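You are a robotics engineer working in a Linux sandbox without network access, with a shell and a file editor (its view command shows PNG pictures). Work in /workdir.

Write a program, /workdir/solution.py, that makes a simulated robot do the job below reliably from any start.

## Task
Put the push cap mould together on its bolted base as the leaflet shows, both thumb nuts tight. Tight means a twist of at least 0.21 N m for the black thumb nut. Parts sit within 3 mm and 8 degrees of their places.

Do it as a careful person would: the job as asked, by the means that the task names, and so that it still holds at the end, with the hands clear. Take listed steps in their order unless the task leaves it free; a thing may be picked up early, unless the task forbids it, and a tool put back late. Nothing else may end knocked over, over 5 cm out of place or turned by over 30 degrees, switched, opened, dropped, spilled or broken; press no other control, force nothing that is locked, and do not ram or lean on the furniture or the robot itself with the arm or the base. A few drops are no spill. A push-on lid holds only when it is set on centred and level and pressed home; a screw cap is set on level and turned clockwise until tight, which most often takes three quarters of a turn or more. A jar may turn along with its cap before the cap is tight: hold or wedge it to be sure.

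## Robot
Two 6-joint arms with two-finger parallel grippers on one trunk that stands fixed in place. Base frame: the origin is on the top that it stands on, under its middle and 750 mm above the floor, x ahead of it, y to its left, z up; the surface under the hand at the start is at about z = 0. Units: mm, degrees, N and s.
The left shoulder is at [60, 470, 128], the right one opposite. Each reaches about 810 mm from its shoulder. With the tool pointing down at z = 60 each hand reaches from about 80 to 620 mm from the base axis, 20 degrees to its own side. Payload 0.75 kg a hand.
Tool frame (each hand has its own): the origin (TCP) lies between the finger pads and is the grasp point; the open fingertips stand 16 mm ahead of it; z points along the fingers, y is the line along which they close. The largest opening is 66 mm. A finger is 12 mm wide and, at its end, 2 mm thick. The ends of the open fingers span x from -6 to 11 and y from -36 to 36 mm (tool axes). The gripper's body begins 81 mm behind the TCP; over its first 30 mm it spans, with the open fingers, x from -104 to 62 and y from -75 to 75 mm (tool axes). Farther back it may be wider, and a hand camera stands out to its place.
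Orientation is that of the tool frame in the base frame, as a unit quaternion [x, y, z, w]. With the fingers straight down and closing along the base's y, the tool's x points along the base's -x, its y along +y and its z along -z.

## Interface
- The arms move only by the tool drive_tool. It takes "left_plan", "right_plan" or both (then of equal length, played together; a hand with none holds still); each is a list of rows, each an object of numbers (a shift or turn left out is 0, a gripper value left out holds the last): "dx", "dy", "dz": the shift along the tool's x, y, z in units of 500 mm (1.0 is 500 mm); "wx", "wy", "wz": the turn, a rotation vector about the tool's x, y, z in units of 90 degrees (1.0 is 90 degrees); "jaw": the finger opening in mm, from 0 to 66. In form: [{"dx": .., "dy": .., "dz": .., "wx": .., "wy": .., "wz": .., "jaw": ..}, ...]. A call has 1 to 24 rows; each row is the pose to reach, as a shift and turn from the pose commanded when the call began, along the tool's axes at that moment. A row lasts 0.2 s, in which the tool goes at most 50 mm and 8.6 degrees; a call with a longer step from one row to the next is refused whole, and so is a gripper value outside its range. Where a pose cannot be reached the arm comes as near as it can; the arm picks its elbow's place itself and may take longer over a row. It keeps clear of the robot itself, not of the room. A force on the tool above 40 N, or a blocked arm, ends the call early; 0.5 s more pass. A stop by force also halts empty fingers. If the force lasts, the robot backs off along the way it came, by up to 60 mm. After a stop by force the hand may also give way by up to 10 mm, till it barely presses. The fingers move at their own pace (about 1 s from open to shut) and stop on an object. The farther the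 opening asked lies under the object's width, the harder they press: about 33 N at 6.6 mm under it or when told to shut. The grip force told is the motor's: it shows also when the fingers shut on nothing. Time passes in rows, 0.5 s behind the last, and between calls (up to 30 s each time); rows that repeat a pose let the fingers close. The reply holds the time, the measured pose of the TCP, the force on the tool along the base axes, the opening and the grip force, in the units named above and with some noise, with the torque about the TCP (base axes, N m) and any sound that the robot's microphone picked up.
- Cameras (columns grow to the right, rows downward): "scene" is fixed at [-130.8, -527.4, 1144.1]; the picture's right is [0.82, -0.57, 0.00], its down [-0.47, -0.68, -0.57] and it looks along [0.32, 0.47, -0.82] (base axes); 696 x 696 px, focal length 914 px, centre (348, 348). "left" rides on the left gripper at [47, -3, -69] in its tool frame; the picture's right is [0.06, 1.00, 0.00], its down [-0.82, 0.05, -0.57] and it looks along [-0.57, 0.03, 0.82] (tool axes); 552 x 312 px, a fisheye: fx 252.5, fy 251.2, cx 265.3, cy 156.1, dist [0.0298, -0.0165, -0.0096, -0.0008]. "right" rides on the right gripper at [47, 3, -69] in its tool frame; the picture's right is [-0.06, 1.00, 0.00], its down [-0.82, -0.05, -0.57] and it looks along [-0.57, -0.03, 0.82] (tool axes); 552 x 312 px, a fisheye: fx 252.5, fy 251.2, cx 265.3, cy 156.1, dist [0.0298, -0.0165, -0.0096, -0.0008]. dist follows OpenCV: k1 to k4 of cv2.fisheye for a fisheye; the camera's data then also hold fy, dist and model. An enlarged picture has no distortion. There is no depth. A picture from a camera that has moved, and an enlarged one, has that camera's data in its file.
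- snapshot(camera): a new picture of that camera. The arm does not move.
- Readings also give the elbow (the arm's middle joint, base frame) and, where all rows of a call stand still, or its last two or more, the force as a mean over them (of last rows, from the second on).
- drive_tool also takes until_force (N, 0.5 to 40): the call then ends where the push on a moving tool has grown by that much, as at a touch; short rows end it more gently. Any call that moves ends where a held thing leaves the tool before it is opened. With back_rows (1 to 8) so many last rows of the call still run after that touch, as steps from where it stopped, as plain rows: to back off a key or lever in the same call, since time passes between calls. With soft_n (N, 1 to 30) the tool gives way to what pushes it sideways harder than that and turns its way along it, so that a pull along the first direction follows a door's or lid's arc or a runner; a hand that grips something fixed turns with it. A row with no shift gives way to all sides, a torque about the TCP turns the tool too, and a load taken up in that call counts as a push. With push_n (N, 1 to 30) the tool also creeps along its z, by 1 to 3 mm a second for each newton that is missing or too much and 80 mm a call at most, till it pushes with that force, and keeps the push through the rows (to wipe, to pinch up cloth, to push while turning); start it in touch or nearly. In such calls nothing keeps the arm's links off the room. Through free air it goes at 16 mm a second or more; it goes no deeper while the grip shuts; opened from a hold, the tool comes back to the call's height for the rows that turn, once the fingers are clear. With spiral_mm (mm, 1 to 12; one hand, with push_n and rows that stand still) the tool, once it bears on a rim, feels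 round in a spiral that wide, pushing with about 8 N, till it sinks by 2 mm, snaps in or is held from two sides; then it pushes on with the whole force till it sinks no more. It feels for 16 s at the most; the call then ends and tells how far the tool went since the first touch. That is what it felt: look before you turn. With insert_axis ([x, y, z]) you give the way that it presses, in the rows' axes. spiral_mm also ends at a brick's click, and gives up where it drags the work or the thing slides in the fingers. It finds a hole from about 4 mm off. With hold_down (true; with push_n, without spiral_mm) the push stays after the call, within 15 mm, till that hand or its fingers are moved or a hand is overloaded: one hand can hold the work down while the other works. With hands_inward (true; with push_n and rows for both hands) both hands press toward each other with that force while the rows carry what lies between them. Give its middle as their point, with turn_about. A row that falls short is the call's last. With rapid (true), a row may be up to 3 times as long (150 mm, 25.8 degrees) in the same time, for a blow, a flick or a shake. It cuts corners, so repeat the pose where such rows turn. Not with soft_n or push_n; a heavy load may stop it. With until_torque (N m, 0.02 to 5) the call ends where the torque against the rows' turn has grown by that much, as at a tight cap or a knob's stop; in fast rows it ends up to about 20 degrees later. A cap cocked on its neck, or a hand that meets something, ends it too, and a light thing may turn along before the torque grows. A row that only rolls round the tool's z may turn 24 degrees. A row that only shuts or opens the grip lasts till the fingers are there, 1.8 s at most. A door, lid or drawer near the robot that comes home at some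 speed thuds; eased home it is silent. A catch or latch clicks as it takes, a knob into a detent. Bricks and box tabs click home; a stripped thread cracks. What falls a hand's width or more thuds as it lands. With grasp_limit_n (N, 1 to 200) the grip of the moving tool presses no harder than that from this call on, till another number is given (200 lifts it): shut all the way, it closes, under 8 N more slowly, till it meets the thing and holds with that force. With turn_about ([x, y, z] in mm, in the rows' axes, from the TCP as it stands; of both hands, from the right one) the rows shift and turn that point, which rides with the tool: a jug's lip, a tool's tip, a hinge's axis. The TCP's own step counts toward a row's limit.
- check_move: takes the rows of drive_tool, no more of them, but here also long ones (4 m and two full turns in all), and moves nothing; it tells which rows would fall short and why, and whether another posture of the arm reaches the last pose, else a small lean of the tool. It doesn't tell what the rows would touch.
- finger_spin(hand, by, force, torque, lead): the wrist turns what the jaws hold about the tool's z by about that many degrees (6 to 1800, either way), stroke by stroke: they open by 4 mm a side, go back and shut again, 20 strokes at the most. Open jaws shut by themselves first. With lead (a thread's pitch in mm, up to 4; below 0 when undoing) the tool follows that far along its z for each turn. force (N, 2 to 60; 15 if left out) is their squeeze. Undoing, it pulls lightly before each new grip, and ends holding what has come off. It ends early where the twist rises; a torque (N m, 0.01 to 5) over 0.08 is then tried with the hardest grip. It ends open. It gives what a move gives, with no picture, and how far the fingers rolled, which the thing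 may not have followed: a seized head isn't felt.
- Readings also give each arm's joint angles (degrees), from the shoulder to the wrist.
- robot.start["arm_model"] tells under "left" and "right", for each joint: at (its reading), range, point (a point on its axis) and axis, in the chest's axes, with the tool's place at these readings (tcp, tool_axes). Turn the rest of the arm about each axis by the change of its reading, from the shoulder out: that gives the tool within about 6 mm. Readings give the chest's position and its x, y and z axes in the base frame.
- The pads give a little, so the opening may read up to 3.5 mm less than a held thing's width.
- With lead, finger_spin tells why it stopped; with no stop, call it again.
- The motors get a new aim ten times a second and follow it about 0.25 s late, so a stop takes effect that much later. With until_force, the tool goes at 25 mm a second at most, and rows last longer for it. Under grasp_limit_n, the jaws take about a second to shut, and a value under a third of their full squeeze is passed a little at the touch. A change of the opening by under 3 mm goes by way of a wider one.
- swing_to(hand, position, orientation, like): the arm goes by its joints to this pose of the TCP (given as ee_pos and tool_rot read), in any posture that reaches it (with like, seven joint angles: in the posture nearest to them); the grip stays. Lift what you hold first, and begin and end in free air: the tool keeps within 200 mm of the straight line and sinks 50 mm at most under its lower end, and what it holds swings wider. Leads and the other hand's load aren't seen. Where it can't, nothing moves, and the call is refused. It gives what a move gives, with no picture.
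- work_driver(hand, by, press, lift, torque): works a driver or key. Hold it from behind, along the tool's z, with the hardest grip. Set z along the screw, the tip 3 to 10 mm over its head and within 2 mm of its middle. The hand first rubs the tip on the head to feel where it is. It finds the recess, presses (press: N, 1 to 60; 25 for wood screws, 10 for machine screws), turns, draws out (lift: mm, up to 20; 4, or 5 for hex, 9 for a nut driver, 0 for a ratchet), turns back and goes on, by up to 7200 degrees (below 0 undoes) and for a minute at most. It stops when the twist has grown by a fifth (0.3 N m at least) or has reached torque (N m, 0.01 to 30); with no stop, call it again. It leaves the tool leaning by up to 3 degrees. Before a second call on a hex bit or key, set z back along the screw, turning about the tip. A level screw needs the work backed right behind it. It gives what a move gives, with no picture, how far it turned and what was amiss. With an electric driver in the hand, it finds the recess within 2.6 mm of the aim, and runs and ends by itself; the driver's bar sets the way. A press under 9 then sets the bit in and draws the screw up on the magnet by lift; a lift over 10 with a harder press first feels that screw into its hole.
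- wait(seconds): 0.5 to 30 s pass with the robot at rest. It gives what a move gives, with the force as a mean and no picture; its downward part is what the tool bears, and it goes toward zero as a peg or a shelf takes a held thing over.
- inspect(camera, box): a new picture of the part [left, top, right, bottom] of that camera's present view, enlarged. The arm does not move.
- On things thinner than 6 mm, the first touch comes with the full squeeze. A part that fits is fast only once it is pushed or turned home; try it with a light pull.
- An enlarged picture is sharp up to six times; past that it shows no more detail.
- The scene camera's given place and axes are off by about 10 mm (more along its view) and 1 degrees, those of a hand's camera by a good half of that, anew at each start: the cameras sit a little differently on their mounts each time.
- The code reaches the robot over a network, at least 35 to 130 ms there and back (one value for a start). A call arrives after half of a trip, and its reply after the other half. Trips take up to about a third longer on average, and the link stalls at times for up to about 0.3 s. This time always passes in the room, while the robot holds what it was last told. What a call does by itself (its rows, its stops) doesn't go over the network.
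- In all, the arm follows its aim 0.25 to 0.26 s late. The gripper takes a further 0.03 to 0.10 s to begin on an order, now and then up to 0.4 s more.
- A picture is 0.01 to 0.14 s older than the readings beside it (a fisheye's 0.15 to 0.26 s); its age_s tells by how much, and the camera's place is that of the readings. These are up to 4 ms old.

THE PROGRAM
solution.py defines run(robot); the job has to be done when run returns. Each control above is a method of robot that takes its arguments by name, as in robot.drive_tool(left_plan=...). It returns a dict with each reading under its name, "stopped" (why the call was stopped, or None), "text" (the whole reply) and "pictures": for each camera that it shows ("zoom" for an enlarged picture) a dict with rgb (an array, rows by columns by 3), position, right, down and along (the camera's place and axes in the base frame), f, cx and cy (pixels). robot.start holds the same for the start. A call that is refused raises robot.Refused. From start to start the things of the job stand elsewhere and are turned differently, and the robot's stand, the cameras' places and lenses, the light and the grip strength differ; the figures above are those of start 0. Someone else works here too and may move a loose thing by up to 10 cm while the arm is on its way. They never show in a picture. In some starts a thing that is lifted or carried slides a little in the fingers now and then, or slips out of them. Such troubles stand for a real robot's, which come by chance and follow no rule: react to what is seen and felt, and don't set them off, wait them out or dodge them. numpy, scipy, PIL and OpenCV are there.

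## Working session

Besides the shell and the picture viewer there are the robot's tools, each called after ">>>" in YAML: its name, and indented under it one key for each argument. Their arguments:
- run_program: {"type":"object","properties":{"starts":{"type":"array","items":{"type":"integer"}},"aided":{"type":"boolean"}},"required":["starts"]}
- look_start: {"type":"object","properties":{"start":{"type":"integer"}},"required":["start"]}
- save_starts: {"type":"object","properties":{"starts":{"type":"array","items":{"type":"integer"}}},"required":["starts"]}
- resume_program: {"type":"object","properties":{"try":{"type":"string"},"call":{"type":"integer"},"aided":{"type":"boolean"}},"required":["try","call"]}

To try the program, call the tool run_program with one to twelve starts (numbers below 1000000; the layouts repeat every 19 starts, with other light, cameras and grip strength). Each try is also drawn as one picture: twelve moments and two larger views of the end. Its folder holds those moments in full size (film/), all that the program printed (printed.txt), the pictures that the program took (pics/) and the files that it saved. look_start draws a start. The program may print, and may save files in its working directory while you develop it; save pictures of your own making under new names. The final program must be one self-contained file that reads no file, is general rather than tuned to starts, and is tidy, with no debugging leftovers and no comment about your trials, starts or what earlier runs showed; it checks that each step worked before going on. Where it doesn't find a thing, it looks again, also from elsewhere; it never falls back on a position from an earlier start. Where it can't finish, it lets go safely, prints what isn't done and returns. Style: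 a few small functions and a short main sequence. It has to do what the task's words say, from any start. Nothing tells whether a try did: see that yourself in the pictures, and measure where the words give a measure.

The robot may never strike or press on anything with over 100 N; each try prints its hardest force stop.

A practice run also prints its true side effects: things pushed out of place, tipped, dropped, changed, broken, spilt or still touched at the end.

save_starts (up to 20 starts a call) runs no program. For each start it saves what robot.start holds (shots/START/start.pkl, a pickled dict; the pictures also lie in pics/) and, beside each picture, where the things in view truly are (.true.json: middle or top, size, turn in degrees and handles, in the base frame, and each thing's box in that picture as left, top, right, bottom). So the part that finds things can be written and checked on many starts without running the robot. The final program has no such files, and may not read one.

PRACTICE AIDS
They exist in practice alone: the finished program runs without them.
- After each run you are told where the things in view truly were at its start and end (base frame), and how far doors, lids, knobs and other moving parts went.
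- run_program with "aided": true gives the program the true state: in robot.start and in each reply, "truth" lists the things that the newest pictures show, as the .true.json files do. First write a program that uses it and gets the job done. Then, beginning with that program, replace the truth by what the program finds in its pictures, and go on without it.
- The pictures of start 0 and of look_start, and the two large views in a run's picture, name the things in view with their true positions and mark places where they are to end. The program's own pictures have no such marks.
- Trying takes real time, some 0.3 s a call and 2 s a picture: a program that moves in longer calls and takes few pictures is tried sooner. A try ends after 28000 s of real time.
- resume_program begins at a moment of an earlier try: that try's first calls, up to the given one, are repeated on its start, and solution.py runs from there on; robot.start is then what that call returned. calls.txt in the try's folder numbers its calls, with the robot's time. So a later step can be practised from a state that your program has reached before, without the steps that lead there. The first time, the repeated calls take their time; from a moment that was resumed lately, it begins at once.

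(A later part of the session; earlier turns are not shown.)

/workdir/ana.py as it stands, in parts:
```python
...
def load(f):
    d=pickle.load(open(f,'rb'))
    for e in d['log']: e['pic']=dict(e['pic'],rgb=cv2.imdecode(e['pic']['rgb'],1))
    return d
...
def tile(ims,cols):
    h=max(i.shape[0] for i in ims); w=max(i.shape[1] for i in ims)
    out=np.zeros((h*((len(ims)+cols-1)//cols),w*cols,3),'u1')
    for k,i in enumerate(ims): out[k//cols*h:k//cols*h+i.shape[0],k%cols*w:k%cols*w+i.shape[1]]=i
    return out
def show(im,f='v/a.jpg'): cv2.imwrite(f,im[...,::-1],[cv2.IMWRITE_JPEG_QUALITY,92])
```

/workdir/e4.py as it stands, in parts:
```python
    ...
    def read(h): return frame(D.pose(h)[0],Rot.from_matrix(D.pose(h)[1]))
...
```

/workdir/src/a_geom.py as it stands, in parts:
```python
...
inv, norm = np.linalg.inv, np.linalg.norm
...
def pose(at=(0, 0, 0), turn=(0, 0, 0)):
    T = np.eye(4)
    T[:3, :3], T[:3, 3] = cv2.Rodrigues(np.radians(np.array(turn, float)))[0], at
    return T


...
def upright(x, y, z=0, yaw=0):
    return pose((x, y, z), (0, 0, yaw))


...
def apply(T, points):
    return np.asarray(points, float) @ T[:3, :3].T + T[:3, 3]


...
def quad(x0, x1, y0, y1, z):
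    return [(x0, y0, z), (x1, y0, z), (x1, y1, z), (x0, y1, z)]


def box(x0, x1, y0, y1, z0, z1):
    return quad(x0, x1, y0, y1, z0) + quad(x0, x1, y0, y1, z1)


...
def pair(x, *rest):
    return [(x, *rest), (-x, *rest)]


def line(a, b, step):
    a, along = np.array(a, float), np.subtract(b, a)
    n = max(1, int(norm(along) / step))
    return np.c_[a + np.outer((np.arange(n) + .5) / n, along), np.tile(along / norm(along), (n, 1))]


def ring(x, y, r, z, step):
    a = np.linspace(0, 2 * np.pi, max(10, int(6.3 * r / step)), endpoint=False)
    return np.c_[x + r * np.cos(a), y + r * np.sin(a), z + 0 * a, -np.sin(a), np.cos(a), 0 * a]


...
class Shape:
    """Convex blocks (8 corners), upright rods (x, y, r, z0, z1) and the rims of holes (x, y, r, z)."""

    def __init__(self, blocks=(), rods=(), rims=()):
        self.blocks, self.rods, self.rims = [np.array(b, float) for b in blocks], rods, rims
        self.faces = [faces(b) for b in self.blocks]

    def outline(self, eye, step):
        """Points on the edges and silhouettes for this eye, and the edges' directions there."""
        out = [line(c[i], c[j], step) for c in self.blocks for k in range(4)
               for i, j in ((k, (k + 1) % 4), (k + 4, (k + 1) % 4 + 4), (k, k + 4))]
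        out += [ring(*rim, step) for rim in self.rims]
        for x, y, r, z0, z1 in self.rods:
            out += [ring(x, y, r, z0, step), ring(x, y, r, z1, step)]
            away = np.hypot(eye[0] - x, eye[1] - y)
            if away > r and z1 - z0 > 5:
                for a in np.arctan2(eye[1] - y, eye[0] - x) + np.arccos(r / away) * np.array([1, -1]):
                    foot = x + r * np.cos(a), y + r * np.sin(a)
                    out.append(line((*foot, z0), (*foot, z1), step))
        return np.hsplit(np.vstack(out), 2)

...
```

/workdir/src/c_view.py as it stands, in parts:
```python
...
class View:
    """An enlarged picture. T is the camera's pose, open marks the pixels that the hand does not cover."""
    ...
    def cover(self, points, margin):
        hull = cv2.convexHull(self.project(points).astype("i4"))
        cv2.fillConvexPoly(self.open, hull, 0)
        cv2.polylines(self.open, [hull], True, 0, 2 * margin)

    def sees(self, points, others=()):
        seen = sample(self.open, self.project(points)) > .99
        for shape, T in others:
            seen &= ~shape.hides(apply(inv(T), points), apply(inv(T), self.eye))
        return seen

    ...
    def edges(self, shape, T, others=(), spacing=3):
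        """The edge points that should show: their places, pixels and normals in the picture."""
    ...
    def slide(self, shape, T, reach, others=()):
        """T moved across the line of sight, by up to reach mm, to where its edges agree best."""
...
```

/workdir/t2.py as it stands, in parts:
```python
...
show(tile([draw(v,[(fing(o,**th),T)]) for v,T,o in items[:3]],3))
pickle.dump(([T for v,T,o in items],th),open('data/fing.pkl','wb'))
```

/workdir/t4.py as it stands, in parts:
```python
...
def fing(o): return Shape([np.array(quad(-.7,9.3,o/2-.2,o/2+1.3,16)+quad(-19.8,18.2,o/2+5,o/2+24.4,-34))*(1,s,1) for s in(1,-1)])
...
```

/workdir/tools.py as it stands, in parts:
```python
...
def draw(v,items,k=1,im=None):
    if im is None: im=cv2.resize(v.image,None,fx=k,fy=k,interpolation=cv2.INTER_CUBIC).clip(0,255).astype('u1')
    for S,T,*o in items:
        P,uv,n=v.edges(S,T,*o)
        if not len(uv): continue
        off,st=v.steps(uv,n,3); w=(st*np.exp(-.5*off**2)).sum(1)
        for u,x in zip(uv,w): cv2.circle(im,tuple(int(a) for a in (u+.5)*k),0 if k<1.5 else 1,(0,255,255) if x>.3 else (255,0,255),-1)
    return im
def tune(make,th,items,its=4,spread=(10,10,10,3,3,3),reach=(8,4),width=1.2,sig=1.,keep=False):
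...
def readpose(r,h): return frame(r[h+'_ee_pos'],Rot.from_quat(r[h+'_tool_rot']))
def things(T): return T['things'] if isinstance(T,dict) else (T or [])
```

View /workdir/v/a.jpg

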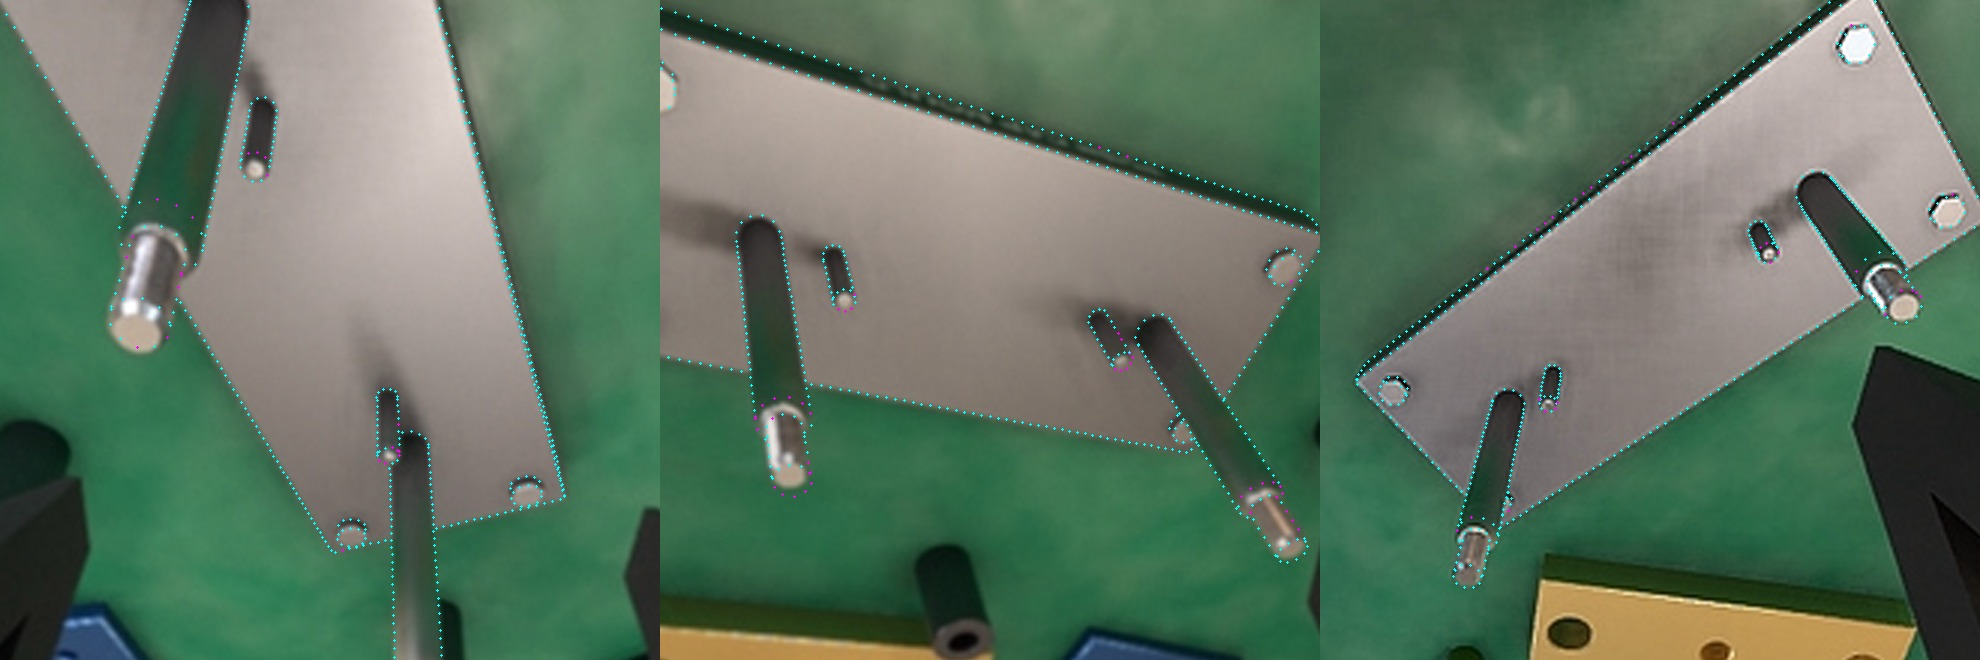

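```bash
cd /workdir && python3 - <<'E'
s=open('src/a_geom.py').read()
s=s.replace('''upright rods (x, y, r, z0, z1) and the rims of holes (x, y, r, z)."""''','''upright rods (x, y, r, z0, z1, top's r) and the rims of holes (x, y, r, z)."""''')
s=s.replace('''        for x, y, r, z0, z1 in self.rods:
            out += [ring(x, y, r, z0, step), ring(x, y, r, z1, step)]''','''        for x, y, r, z0, z1, top in self.rods:
            out += [ring(x, y, r, z0, step), ring(x, y, top, z1, step)]''')
s=s.replace("line((*foot, z0), (*foot, z1), step)","line((*foot, z0), (*foot, z1 - r + top), step)")
s=s.replace("for x, y, r, z0, z1 in self.rods","for x, y, r, z0, z1, _ in self.rods")
open('src/a_geom.py','w').write(s)
E
cat > t8.py <<'E'
from tools import *
def fing2(o): return Shape([np.array(quad(-.7,9.3,o/2-.2,o/2+1.3,16)+quad(-31.3,23.5,o/2+8.1,o/2+38.3,-64))*(1,s,1) for s in(1,-1)])
def base(hx,hy,hx0,hy0,z0,pr,sh,st,tr,top,tt,dx,dr,dh,dt,bx,by,br,bh,bt,B=16):
    return Shape([quad(-hx0,hx0,-hy0,hy0,z0)+quad(-hx,hx,-hy,hy,B)],pair(64,0,pr,B,sh,st)+pair(64,0,tr,sh,top,tt)+pair(dx,0,dr,B,dh,dt)+pair(bx,by,br,B,bh,bt)+pair(bx,-by,br,B,bh,bt))
th=dict(hx=104,hy=41,hx0=104,hy0=41,z0=0,pr=6,sh=103,st=4.5,tr=3.9,top=121,tt=3,dx=43,dr=3,dh=42,dt=2,bx=94,by=30,br=4.9,bh=20,bt=4.6)
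D=pickle.load(open('data/errfit.pkl','rb')); items=[]
for f in('err13','err16'):
    L=load(f'data/{f}.pkl')['log']
    for h in('left','right'):
        for e,r in list(zip([e for e in L[:-1] if e['cam']==h][1:],D[f,h]['R']))[::2]:
            v=View(e['pic']); v.T=r['C']
            for bl in fing2(66).blocks: v.cover(apply(r['rd'],bl),5)
            items.append((v,v.T@r['rel']))
th=tune(base,th,items,its=3,reach=(5,3),width=1.5)
th=tune(base,th,items,its=3,reach=(5,3),width=1.)
th=tune(base,th,items,its=2,reach=(5,3),width=.8)
E
time python3 t8.py
```

```text
[0.67 0.84 0.75 0.71 0.7  0.78 0.77 0.76 0.78 0.81 0.71 0.77 0.77 0.83 0.77 0.78 0.8  0.81 0.63 0.77 0.75 0.7  0.79 0.76 0.68 0.64 0.67 0.73 0.63 0.64 0.7  0.71 0.77 0.79 0.83 0.83 0.81 0.78 0.7
 0.87 0.83 0.76 0.84 0.83 0.85 0.85 0.81 0.85 0.75 0.7  0.76 0.71 0.81 0.78 0.85 0.77 0.77 0.79 0.81 0.83 0.83 0.81 0.83 0.76] {'hx': 104.62, 'hy': 41.21, 'hx0': 104.2, 'hy0': 41.01, 'z0': -1.3, 'pr': 5.87, 'sh': 103.91, 'st': 4.35, 'tr': 3.78, 'top': 121.7, 'tt': 3.2, 'dx': 43.06, 'dr': 2.82, 'dh': 41.59, 'dt': 1.63, 'bx': 94.25, 'by': 30.05, 'br': 4.42, 'bh': 20.09, 'bt': 4.87}
[0.66 0.86 0.76 0.69 0.68 0.78 0.76 0.77 0.78 0.81 0.72 0.75 0.78 0.85 0.78 0.78 0.81 0.83 0.64 0.78 0.77 0.72 0.79 0.78 0.69 0.65 0.67 0.74 0.64 0.65 0.72 0.72 0.76 0.82 0.84 0.84 0.8  0.78 0.7
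 0.88 0.84 0.78 0.85 0.82 0.86 0.85 0.81 0.87 0.74 0.72 0.78 0.71 0.83 0.79 0.86 0.79 0.8  0.79 0.84 0.83 0.83 0.83 0.82 0.78] {'hx': 104.69, 'hy': 41.2, 'hx0': 104.14, 'hy0': 41.16, 'z0': -1.21, 'pr': 5.89, 'sh': 103.94, 'st': 4.46, 'tr': 3.89, 'top': 122.03, 'tt': 3.09, 'dx': 43.07, 'dr': 2.88, 'dh': 41.59, 'dt': 1.58, 'bx': 94.24, 'by': 30.05, 'br': 4.47, 'bh': 20.4, 'bt': 4.75}
[0.65 0.86 0.77 0.69 0.68 0.78 0.76 0.78 0.79 0.82 0.73 0.76 0.78 0.85 0.79 0.79 0.82 0.84 0.65 0.78 0.77 0.73 0.8  0.79 0.69 0.66 0.66 0.74 0.65 0.66 0.72 0.72 0.75 0.82 0.84 0.85 0.79 0.78 0.74
 0.89 0.84 0.78 0.86 0.81 0.86 0.86 0.82 0.87 0.73 0.73 0.78 0.71 0.83 0.8  0.86 0.79 0.81 0.79 0.84 0.82 0.84 0.84 0.82 0.79] {'hx': 104.7, 'hy': 41.2, 'hx0': 104.15, 'hy0': 41.24, 'z0': -1.09, 'pr': 5.89, 'sh': 103.8, 'st': 4.45, 'tr': 3.99, 'top': 122.22, 'tt': 3.03, 'dx': 43.07, 'dr': 2.89, 'dh': 41.61, 'dt': 1.56, 'bx': 94.23, 'by': 30.04, 'br': 4.55, 'bh': 20.47, 'bt': 4.72}
real	0m19.257s
user	0m19.091s
sys	0m0.364s
```

```bash
cd /workdir && rm -f v/a.jpg; cat > t9.py <<'E'
from tools import *
FT=pickle.load(open('data/fing.pkl','rb'))[0]
def plate(L,H,holes):
    def f(hx,hy,z0,r1,r2): return Shape([quad(-L/2,L/2,-28,28,z0)+quad(-hx,hx,-hy,hy,H)],[],pair(holes[0],0,r1,H)+(pair(holes[1],0,r2,H) if holes[1] else [(0,0,r2,H)]))
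    return f
K={'black ej':(plate(100,12,(43,27)),dict(hx=50,hy=28,z0=0,r1=4.4,r2=7.7)),
'blue ret':(plate(100,10,(43,27)),dict(hx=50,hy=28,z0=0,r1=4.4,r2=5.5)),
'silver c':(plate(160,16,(64,27)),dict(hx=80,hy=28,z0=0,r1=7.3,r2=16.3)),
'gold cav':(plate(160,20,(64,0)),dict(hx=80,hy=28,z0=0,r1=10.3,r2=7.3)),
'red buff':(lambda h,t,r:Shape([],[(0,0,10,0,h,t)],[(0,0,r,h)]),dict(h=22,t=10,r=4.5)),
'grey spa':(lambda h,t,r:Shape([],[(0,0,12.5,0,h,t)],[(0,0,r,h)]),dict(h=45,t=12.3,r=6.6)),
'copper c':(lambda h,h1,t,r,r1,t1:Shape([],[(0,0,15,0,h1,t),(0,0,r1,h1,h,t1)],[(0,0,r,h)]),dict(h=22,h1=8,t=15,r=4.5,r1=11,t1=9)),
'brass gu':(lambda h,h1,t,r,r1:Shape([],[(0,0,r1,0,h1,r1),(0,0,12,h1,h,t)],[(0,0,r,h)]),dict(h=26,h1=18,t=12,r=6.4,r1=9)),
'steel sp':(lambda h,h1,t,r,r1:Shape([],[(0,0,r1,0,h1,r1),(0,0,11,h1,h,t)],[(0,0,r,h)]),dict(h=31,h1=19,t=9,r=6,r1=6)),
'black th':(lambda h,h1,t,r,r1:Shape([],[(0,0,r1,0,h1,r1),(0,0,14,h1,h,t)],[(0,0,r,h)]),dict(h=15,h1=4,t=13.5,r=4.3,r1=9))}
I={k:[] for k in K}
for i,f in enumerate(('sur2','sur9','sur11','sur16')):
    d=load(f'data/{f}.pkl')
    for e in d['log'][:-1]:
        k=e['tag'][:8]
        if k not in K: continue
        h=e['cam']; v=View(e['pic']); rd=readpose(e['read'],h); F=FT[i*4+2*(h=='right')]@pose((-8.3,0,0))
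        v.T=rd@pose((-.7,0,.3),(0,-.87,0))@inv(F)@inv(rd)@v.T
        t=min((t for t in things(d['start']['truth']) if t['name']==e['tag']),key=lambda t:norm(t['centre'][:2]-rd[:2,3]))
        yaw=[x for kk,x in t.items() if 'turn' in kk or 'yaw' in kk][0]
        S=K[k][0](**K[k][1])
        c=[v.fit(S,v.slide(S,upright(*t['centre'][:2],z,yaw+y),30),[10,10,10,3,3,3],reaches=(20,12,8,5,3)) for y in((-4,0,4) if 'plate' in e['tag'] else (0,)) for z in(-10,0,10)]
        T,q,H=max(c,key=lambda c:c[1]); I[k].append((v,T))
ims=[]
for k,items in I.items():
    if not items: continue
    print(k); f,th=K[k]; th=tune(f,th,items,its=3,reach=(8,4),width=2,spread=(10,10,10,1,1,1),sig=.3); th=tune(f,th,items,its=3,reach=(5,3),width=1.2,spread=(10,10,10,1,1,1),sig=.3)
    for v,T in items[:2]:
        S=f(**th); uv=v.edges(S,T)[1]; c=(uv.max(0)+uv.min(0))/2; s=330/(np.ptp(uv,axis=0).max()*1.15)
        im=np.pad(draw(v,[(S,T)],s),((200,200),(200,200),(0,0))); c=(c*s+200).astype(int); ims.append(im[c[1]-165:c[1]+165,c[0]-165:c[0]+165])
show(tile(ims,6)); print(t)
E
time python3 t9.py
```

```text
black ej
[0.83 0.75] {'hx': 49.77, 'hy': 27.58, 'z0': 0.43, 'r1': 4.05, 'r2': 7.62}
[0.84 0.78] {'hx': 49.69, 'hy': 27.49, 'z0': 0.39, 'r1': 4.1, 'r2': 7.69}
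blue ret
[0.82 0.71 0.77 0.81] {'hx': 49.69, 'hy': 27.38, 'z0': -0.33, 'r1': 4.08, 'r2': 5.14}
[0.84 0.72 0.79 0.84] {'hx': 49.6, 'hy': 27.36, 'z0': -0.85, 'r1': 4.15, 'r2': 5.19}
silver c
[0.75 0.77 0.8  0.6 ] {'hx': 79.58, 'hy': 27.51, 'z0': -0.56, 'r1': 6.9, 'r2': 16.16}
[0.79 0.78 0.79 0.67] {'hx': 79.42, 'hy': 27.5, 'z0': -0.34, 'r1': 7.07, 'r2': 16.21}
gold cav
[0.73 0.79 0.7  0.8 ] {'hx': 79.99, 'hy': 27.65, 'z0': -0.13, 'r1': 9.88, 'r2': 6.61}
[0.72 0.8  0.72 0.83] {'hx': 80.23, 'hy': 27.76, 'z0': -0.39, 'r1': 9.87, 'r2': 6.58}
red buff
[0.87 0.85 0.83 0.83 0.86 0.9 ] {'h': 20.94, 't': 10.04, 'r': 4.71}
[0.87 0.85 0.83 0.83 0.86 0.9 ] {'h': 20.96, 't': 10.03, 'r': 4.7}
grey spa
[0.66 0.77 0.64 0.66 0.65 0.68 0.7 ] {'h': 42.89, 't': 12.49, 'r': 6.66}
[0.68 0.78 0.72 0.68 0.66 0.7  0.69] {'h': 43.43, 't': 12.46, 'r': 6.61}
copper c
[0.78 0.83 0.76 0.73 0.72 0.85] {'h': 22.48, 'h1': 8.0, 't': 15.1, 'r': 4.52, 'r1': 11.03, 't1': 9.09}
[0.78 0.85 0.78 0.76 0.74 0.85] {'h': 22.04, 'h1': 7.89, 't': 15.08, 'r': 4.55, 'r1': 11.0, 't1': 9.06}
brass gu
[0.55 0.54 0.47 0.53 0.62] {'h': 26.95, 'h1': 16.98, 't': 12.18, 'r': 6.44, 'r1': 9.18}
[0.55 0.57 0.48 0.54 0.62] {'h': 26.62, 'h1': 16.94, 't': 12.17, 'r': 6.44, 'r1': 9.19}
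steel sp
[0.54 0.55] {'h': 30.72, 'h1': 19.27, 't': 9.65, 'r': 5.78, 'r1': 6.0}
[0.7  0.68] {'h': 31.4, 'h1': 18.58, 't': 10.07, 'r': 6.06, 'r1': 6.0}
black th
[0.73 0.61 0.62] {'h': 15.06, 'h1': 3.94, 't': 13.61, 'r': 4.5, 'r1': 9.0}
[0.8  0.69 0.65] {'h': 14.83, 'h1': 4.17, 't': 13.33, 'r': 4.43, 'r1': 9.0}
{'name': 'black thumb nut', 'centre': [150.0, -95.0, 8.0], 'size': [28.0, 28.0, 15.0], 'yaw': 130.0, 'tilt': 0, 'foot_top_z': [0.0, 15.0]}
real	0m16.502s
user	0m14.385s
sys	0m2.328s
```

View /workdir/v/a.jpg

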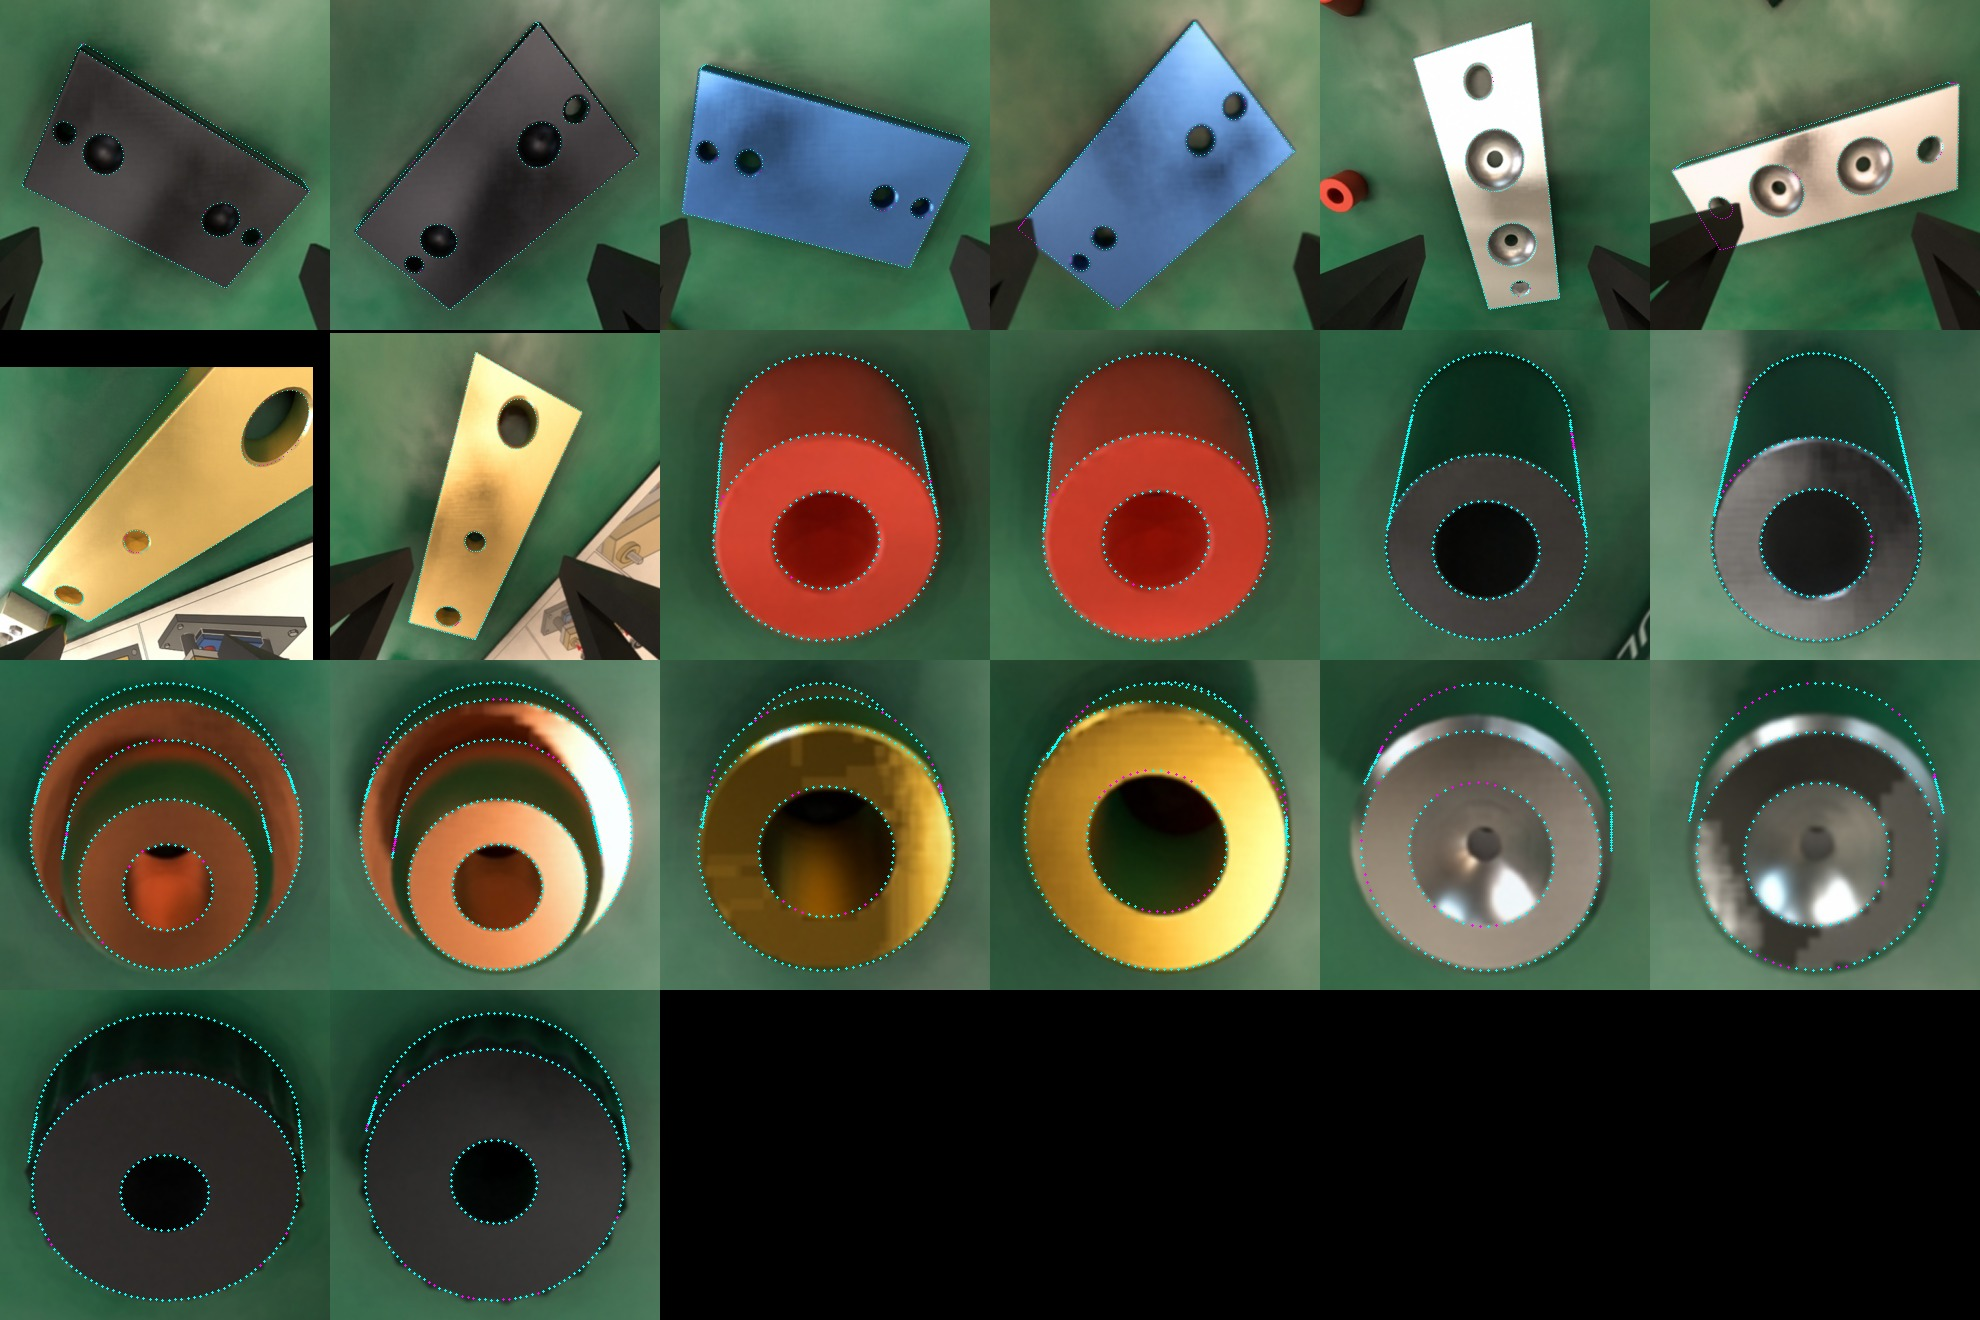

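```bash
cd /workdir
rm -f v/a.jpg; cat > t10.py <<'E'
from tools import *
ims=[pickle.load(open(f'shots/{s}/start.pkl','rb'))['pictures']['scene']['rgb'] for s in(2,9,11,13,16,4)]
show(tile([cv2.resize(i,(600,600),interpolation=cv2.INTER_AREA) for i in ims],3))
E
python3 t10.py
```

```text
(no output)
```

View /workdir/v/a.jpg

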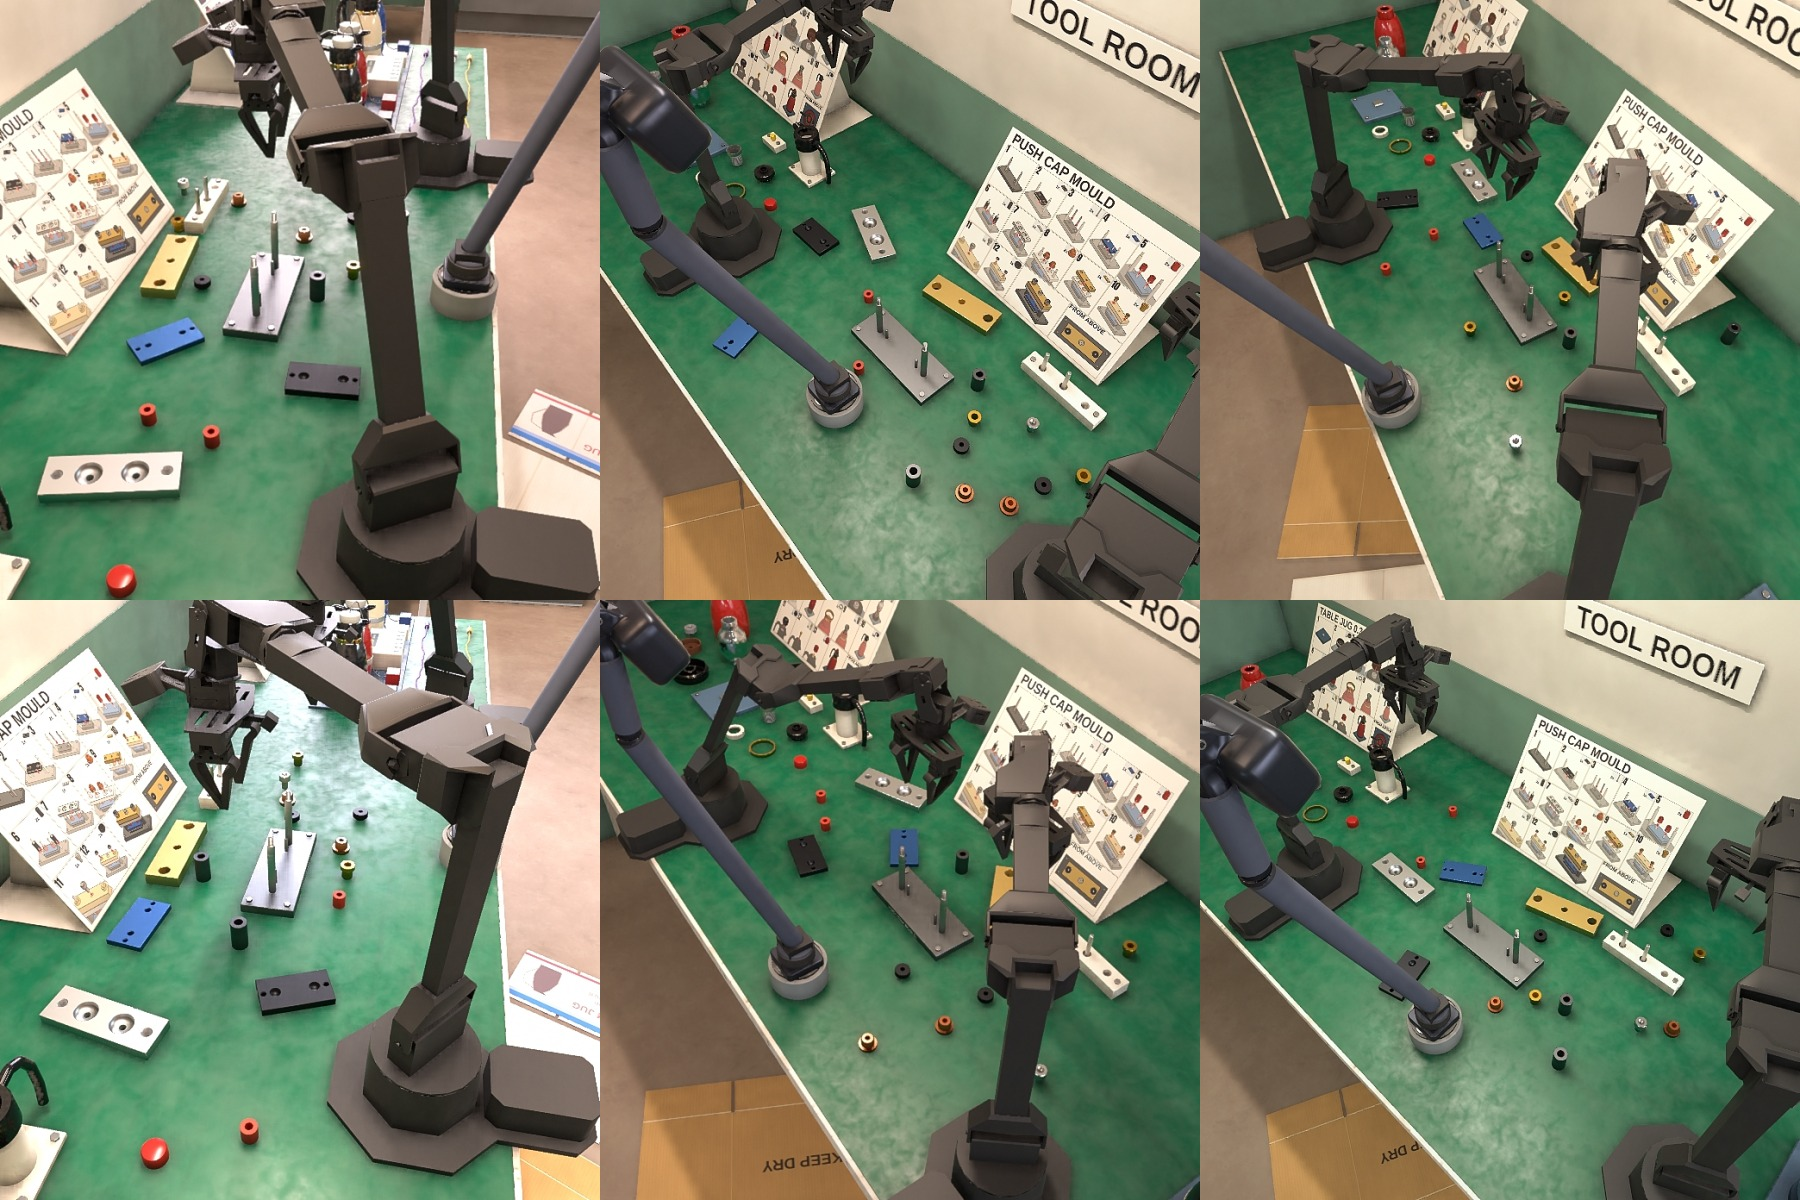

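```bash
cd /workdir && rm -f v/a.jpg; cat > t10.py <<'E'
from tools import *
for s,tube,lf in((9,[(235,375),(50,235)],[(347,255),(498,385),(410,126)]),(16,[(197,345),(32,135)],[(355,200),(497,318),(422,67)]),(4,[(237,405),(62,272)],[(292,232),(445,325),(335,114)])):
    v=View(pickle.load(open(f'shots/{s}/start.pkl','rb'))['pictures']['scene'])
    def hit(p,k,c): r=v.ray(np.array(p)*696/600); return v.eye+r*(c-v.eye[k])/r[k]
    a=hit(lf[0],2,0); print(s,[hit(p,1,0) for p in tube],a,hit(lf[1],2,0),hit(lf[2],1,a[1]))
def rack(x0,x1,hy,H,r,b0,b1,br,bh,pr,pt,top):
    return Shape([box(x0,x1,-hy,hy,0,H)],[(b0,0,br,H,bh,br),(b1,0,br,H,bh,br),(0,0,pr,4,top,pt),(50,0,pr,4,top,pt)],[(x,0,r,H) for x in(-50,0,50)])
th=dict(x0=-90,x1=90,hy=16,H=24,r=7.5,b0=-76,b1=76,br=4.8,bh=28,pr=4,pt=3.3,top=73)
D=pickle.load(open('data/errfit.pkl','rb')); items=[]
for f in('err13','err16'):
    L=load(f'data/{f}.pkl')['log']
    for h in('left','right'):
        b=D[f,h]['b']
        for e,r in list(zip([e for e in L[:-1] if e['cam']==h][1:],D[f,h]['R'])):
            v=View(e['pic']); v.T=upright(*b[:2],0,90)@inv(r['rel']); T=upright(b[0]+175,b[1]-250,0,90); S=rack(**th)
            if v.sees(apply(T,S.blocks[0])).all():
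                T,q,_=v.fit(S,v.slide(S,T,8),[2,2,2,.3,.3,.3])
                if q>.45: items.append((v,T))
th=tune(rack,th,items,its=5,reach=(8,4),width=2,spread=[1,1,1,.1,.1,.1]);th=tune(rack,th,items,its=3,reach=(5,3),width=1.,spread=[1,1,1,.1,.1,.1])
print(np.array([T[:3,3] for v,T in items])); ims=[]
for v,T in items[:6]:
    S=rack(**th); uv=v.edges(S,T)[1]; c=(uv.max(0)+uv.min(0))/2; s=500/(np.ptp(uv,axis=0).max()*1.15)
    im=np.pad(draw(v,[(S,T)],s),((300,300),(300,300),(0,0))); c=(c*s+300).astype(int); ims.append(im[c[1]-250:c[1]+250,c[0]-250:c[0]+250])
show(tile(ims,3))
E
python3 t10.py
```

```text
9 [array([ 0.  ,  0.  , 75.64]), array([-169.38,   -0.  ,  548.43])] [378.73 124.46   0.  ] [ 383.17 -287.01    0.  ] [514.38 124.46 271.5 ]
16 [array([ 7.79,  0.  , 80.69]), array([-152.51,    0.  ,  565.67])] [499.34 221.48   0.  ] [ 519.72 -187.34    0.  ] [642.61 221.48 266.3 ]
4 [array([  0.62,   0.  , 112.45]), array([-159.  ,    0.  ,  586.33])] [457.04 300.39   0.  ] [ 472.14 -139.46    0.  ] [602.1  300.39 262.35]
[0.63 0.65 0.72 0.81 0.77 0.79 0.78 0.76 0.75] {'x0': -84.57, 'x1': 84.87, 'hy': 17.97, 'H': 23.1, 'r': 6.37, 'b0': -75.32, 'b1': 74.31, 'br': 5.0, 'bh': 25.63, 'pr': 3.83, 'pt': 1.55, 'top': 71.11}
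[0.66 0.67 0.75 0.84 0.81 0.86 0.85 0.83 0.83] {'x0': -85.09, 'x1': 84.99, 'hy': 18.15, 'H': 22.61, 'r': 7.09, 'b0': -74.86, 'b1': 73.86, 'br': 5.42, 'bh': 24.53, 'pr': 4.15, 'pt': 3.56, 'top': 70.73}
[[ 480.46 -149.83   -2.09]
 [ 478.76 -150.23   -0.57]
 [ 429.37 -250.93    0.5 ]
 [ 431.13 -251.33   -0.5 ]
 [ 430.59 -250.9     0.75]
 [ 432.15 -251.     -0.75]
 [ 431.63 -250.87   -0.23]
 [ 431.49 -249.97    0.25]
 [ 430.96 -250.11   -0.52]]
```

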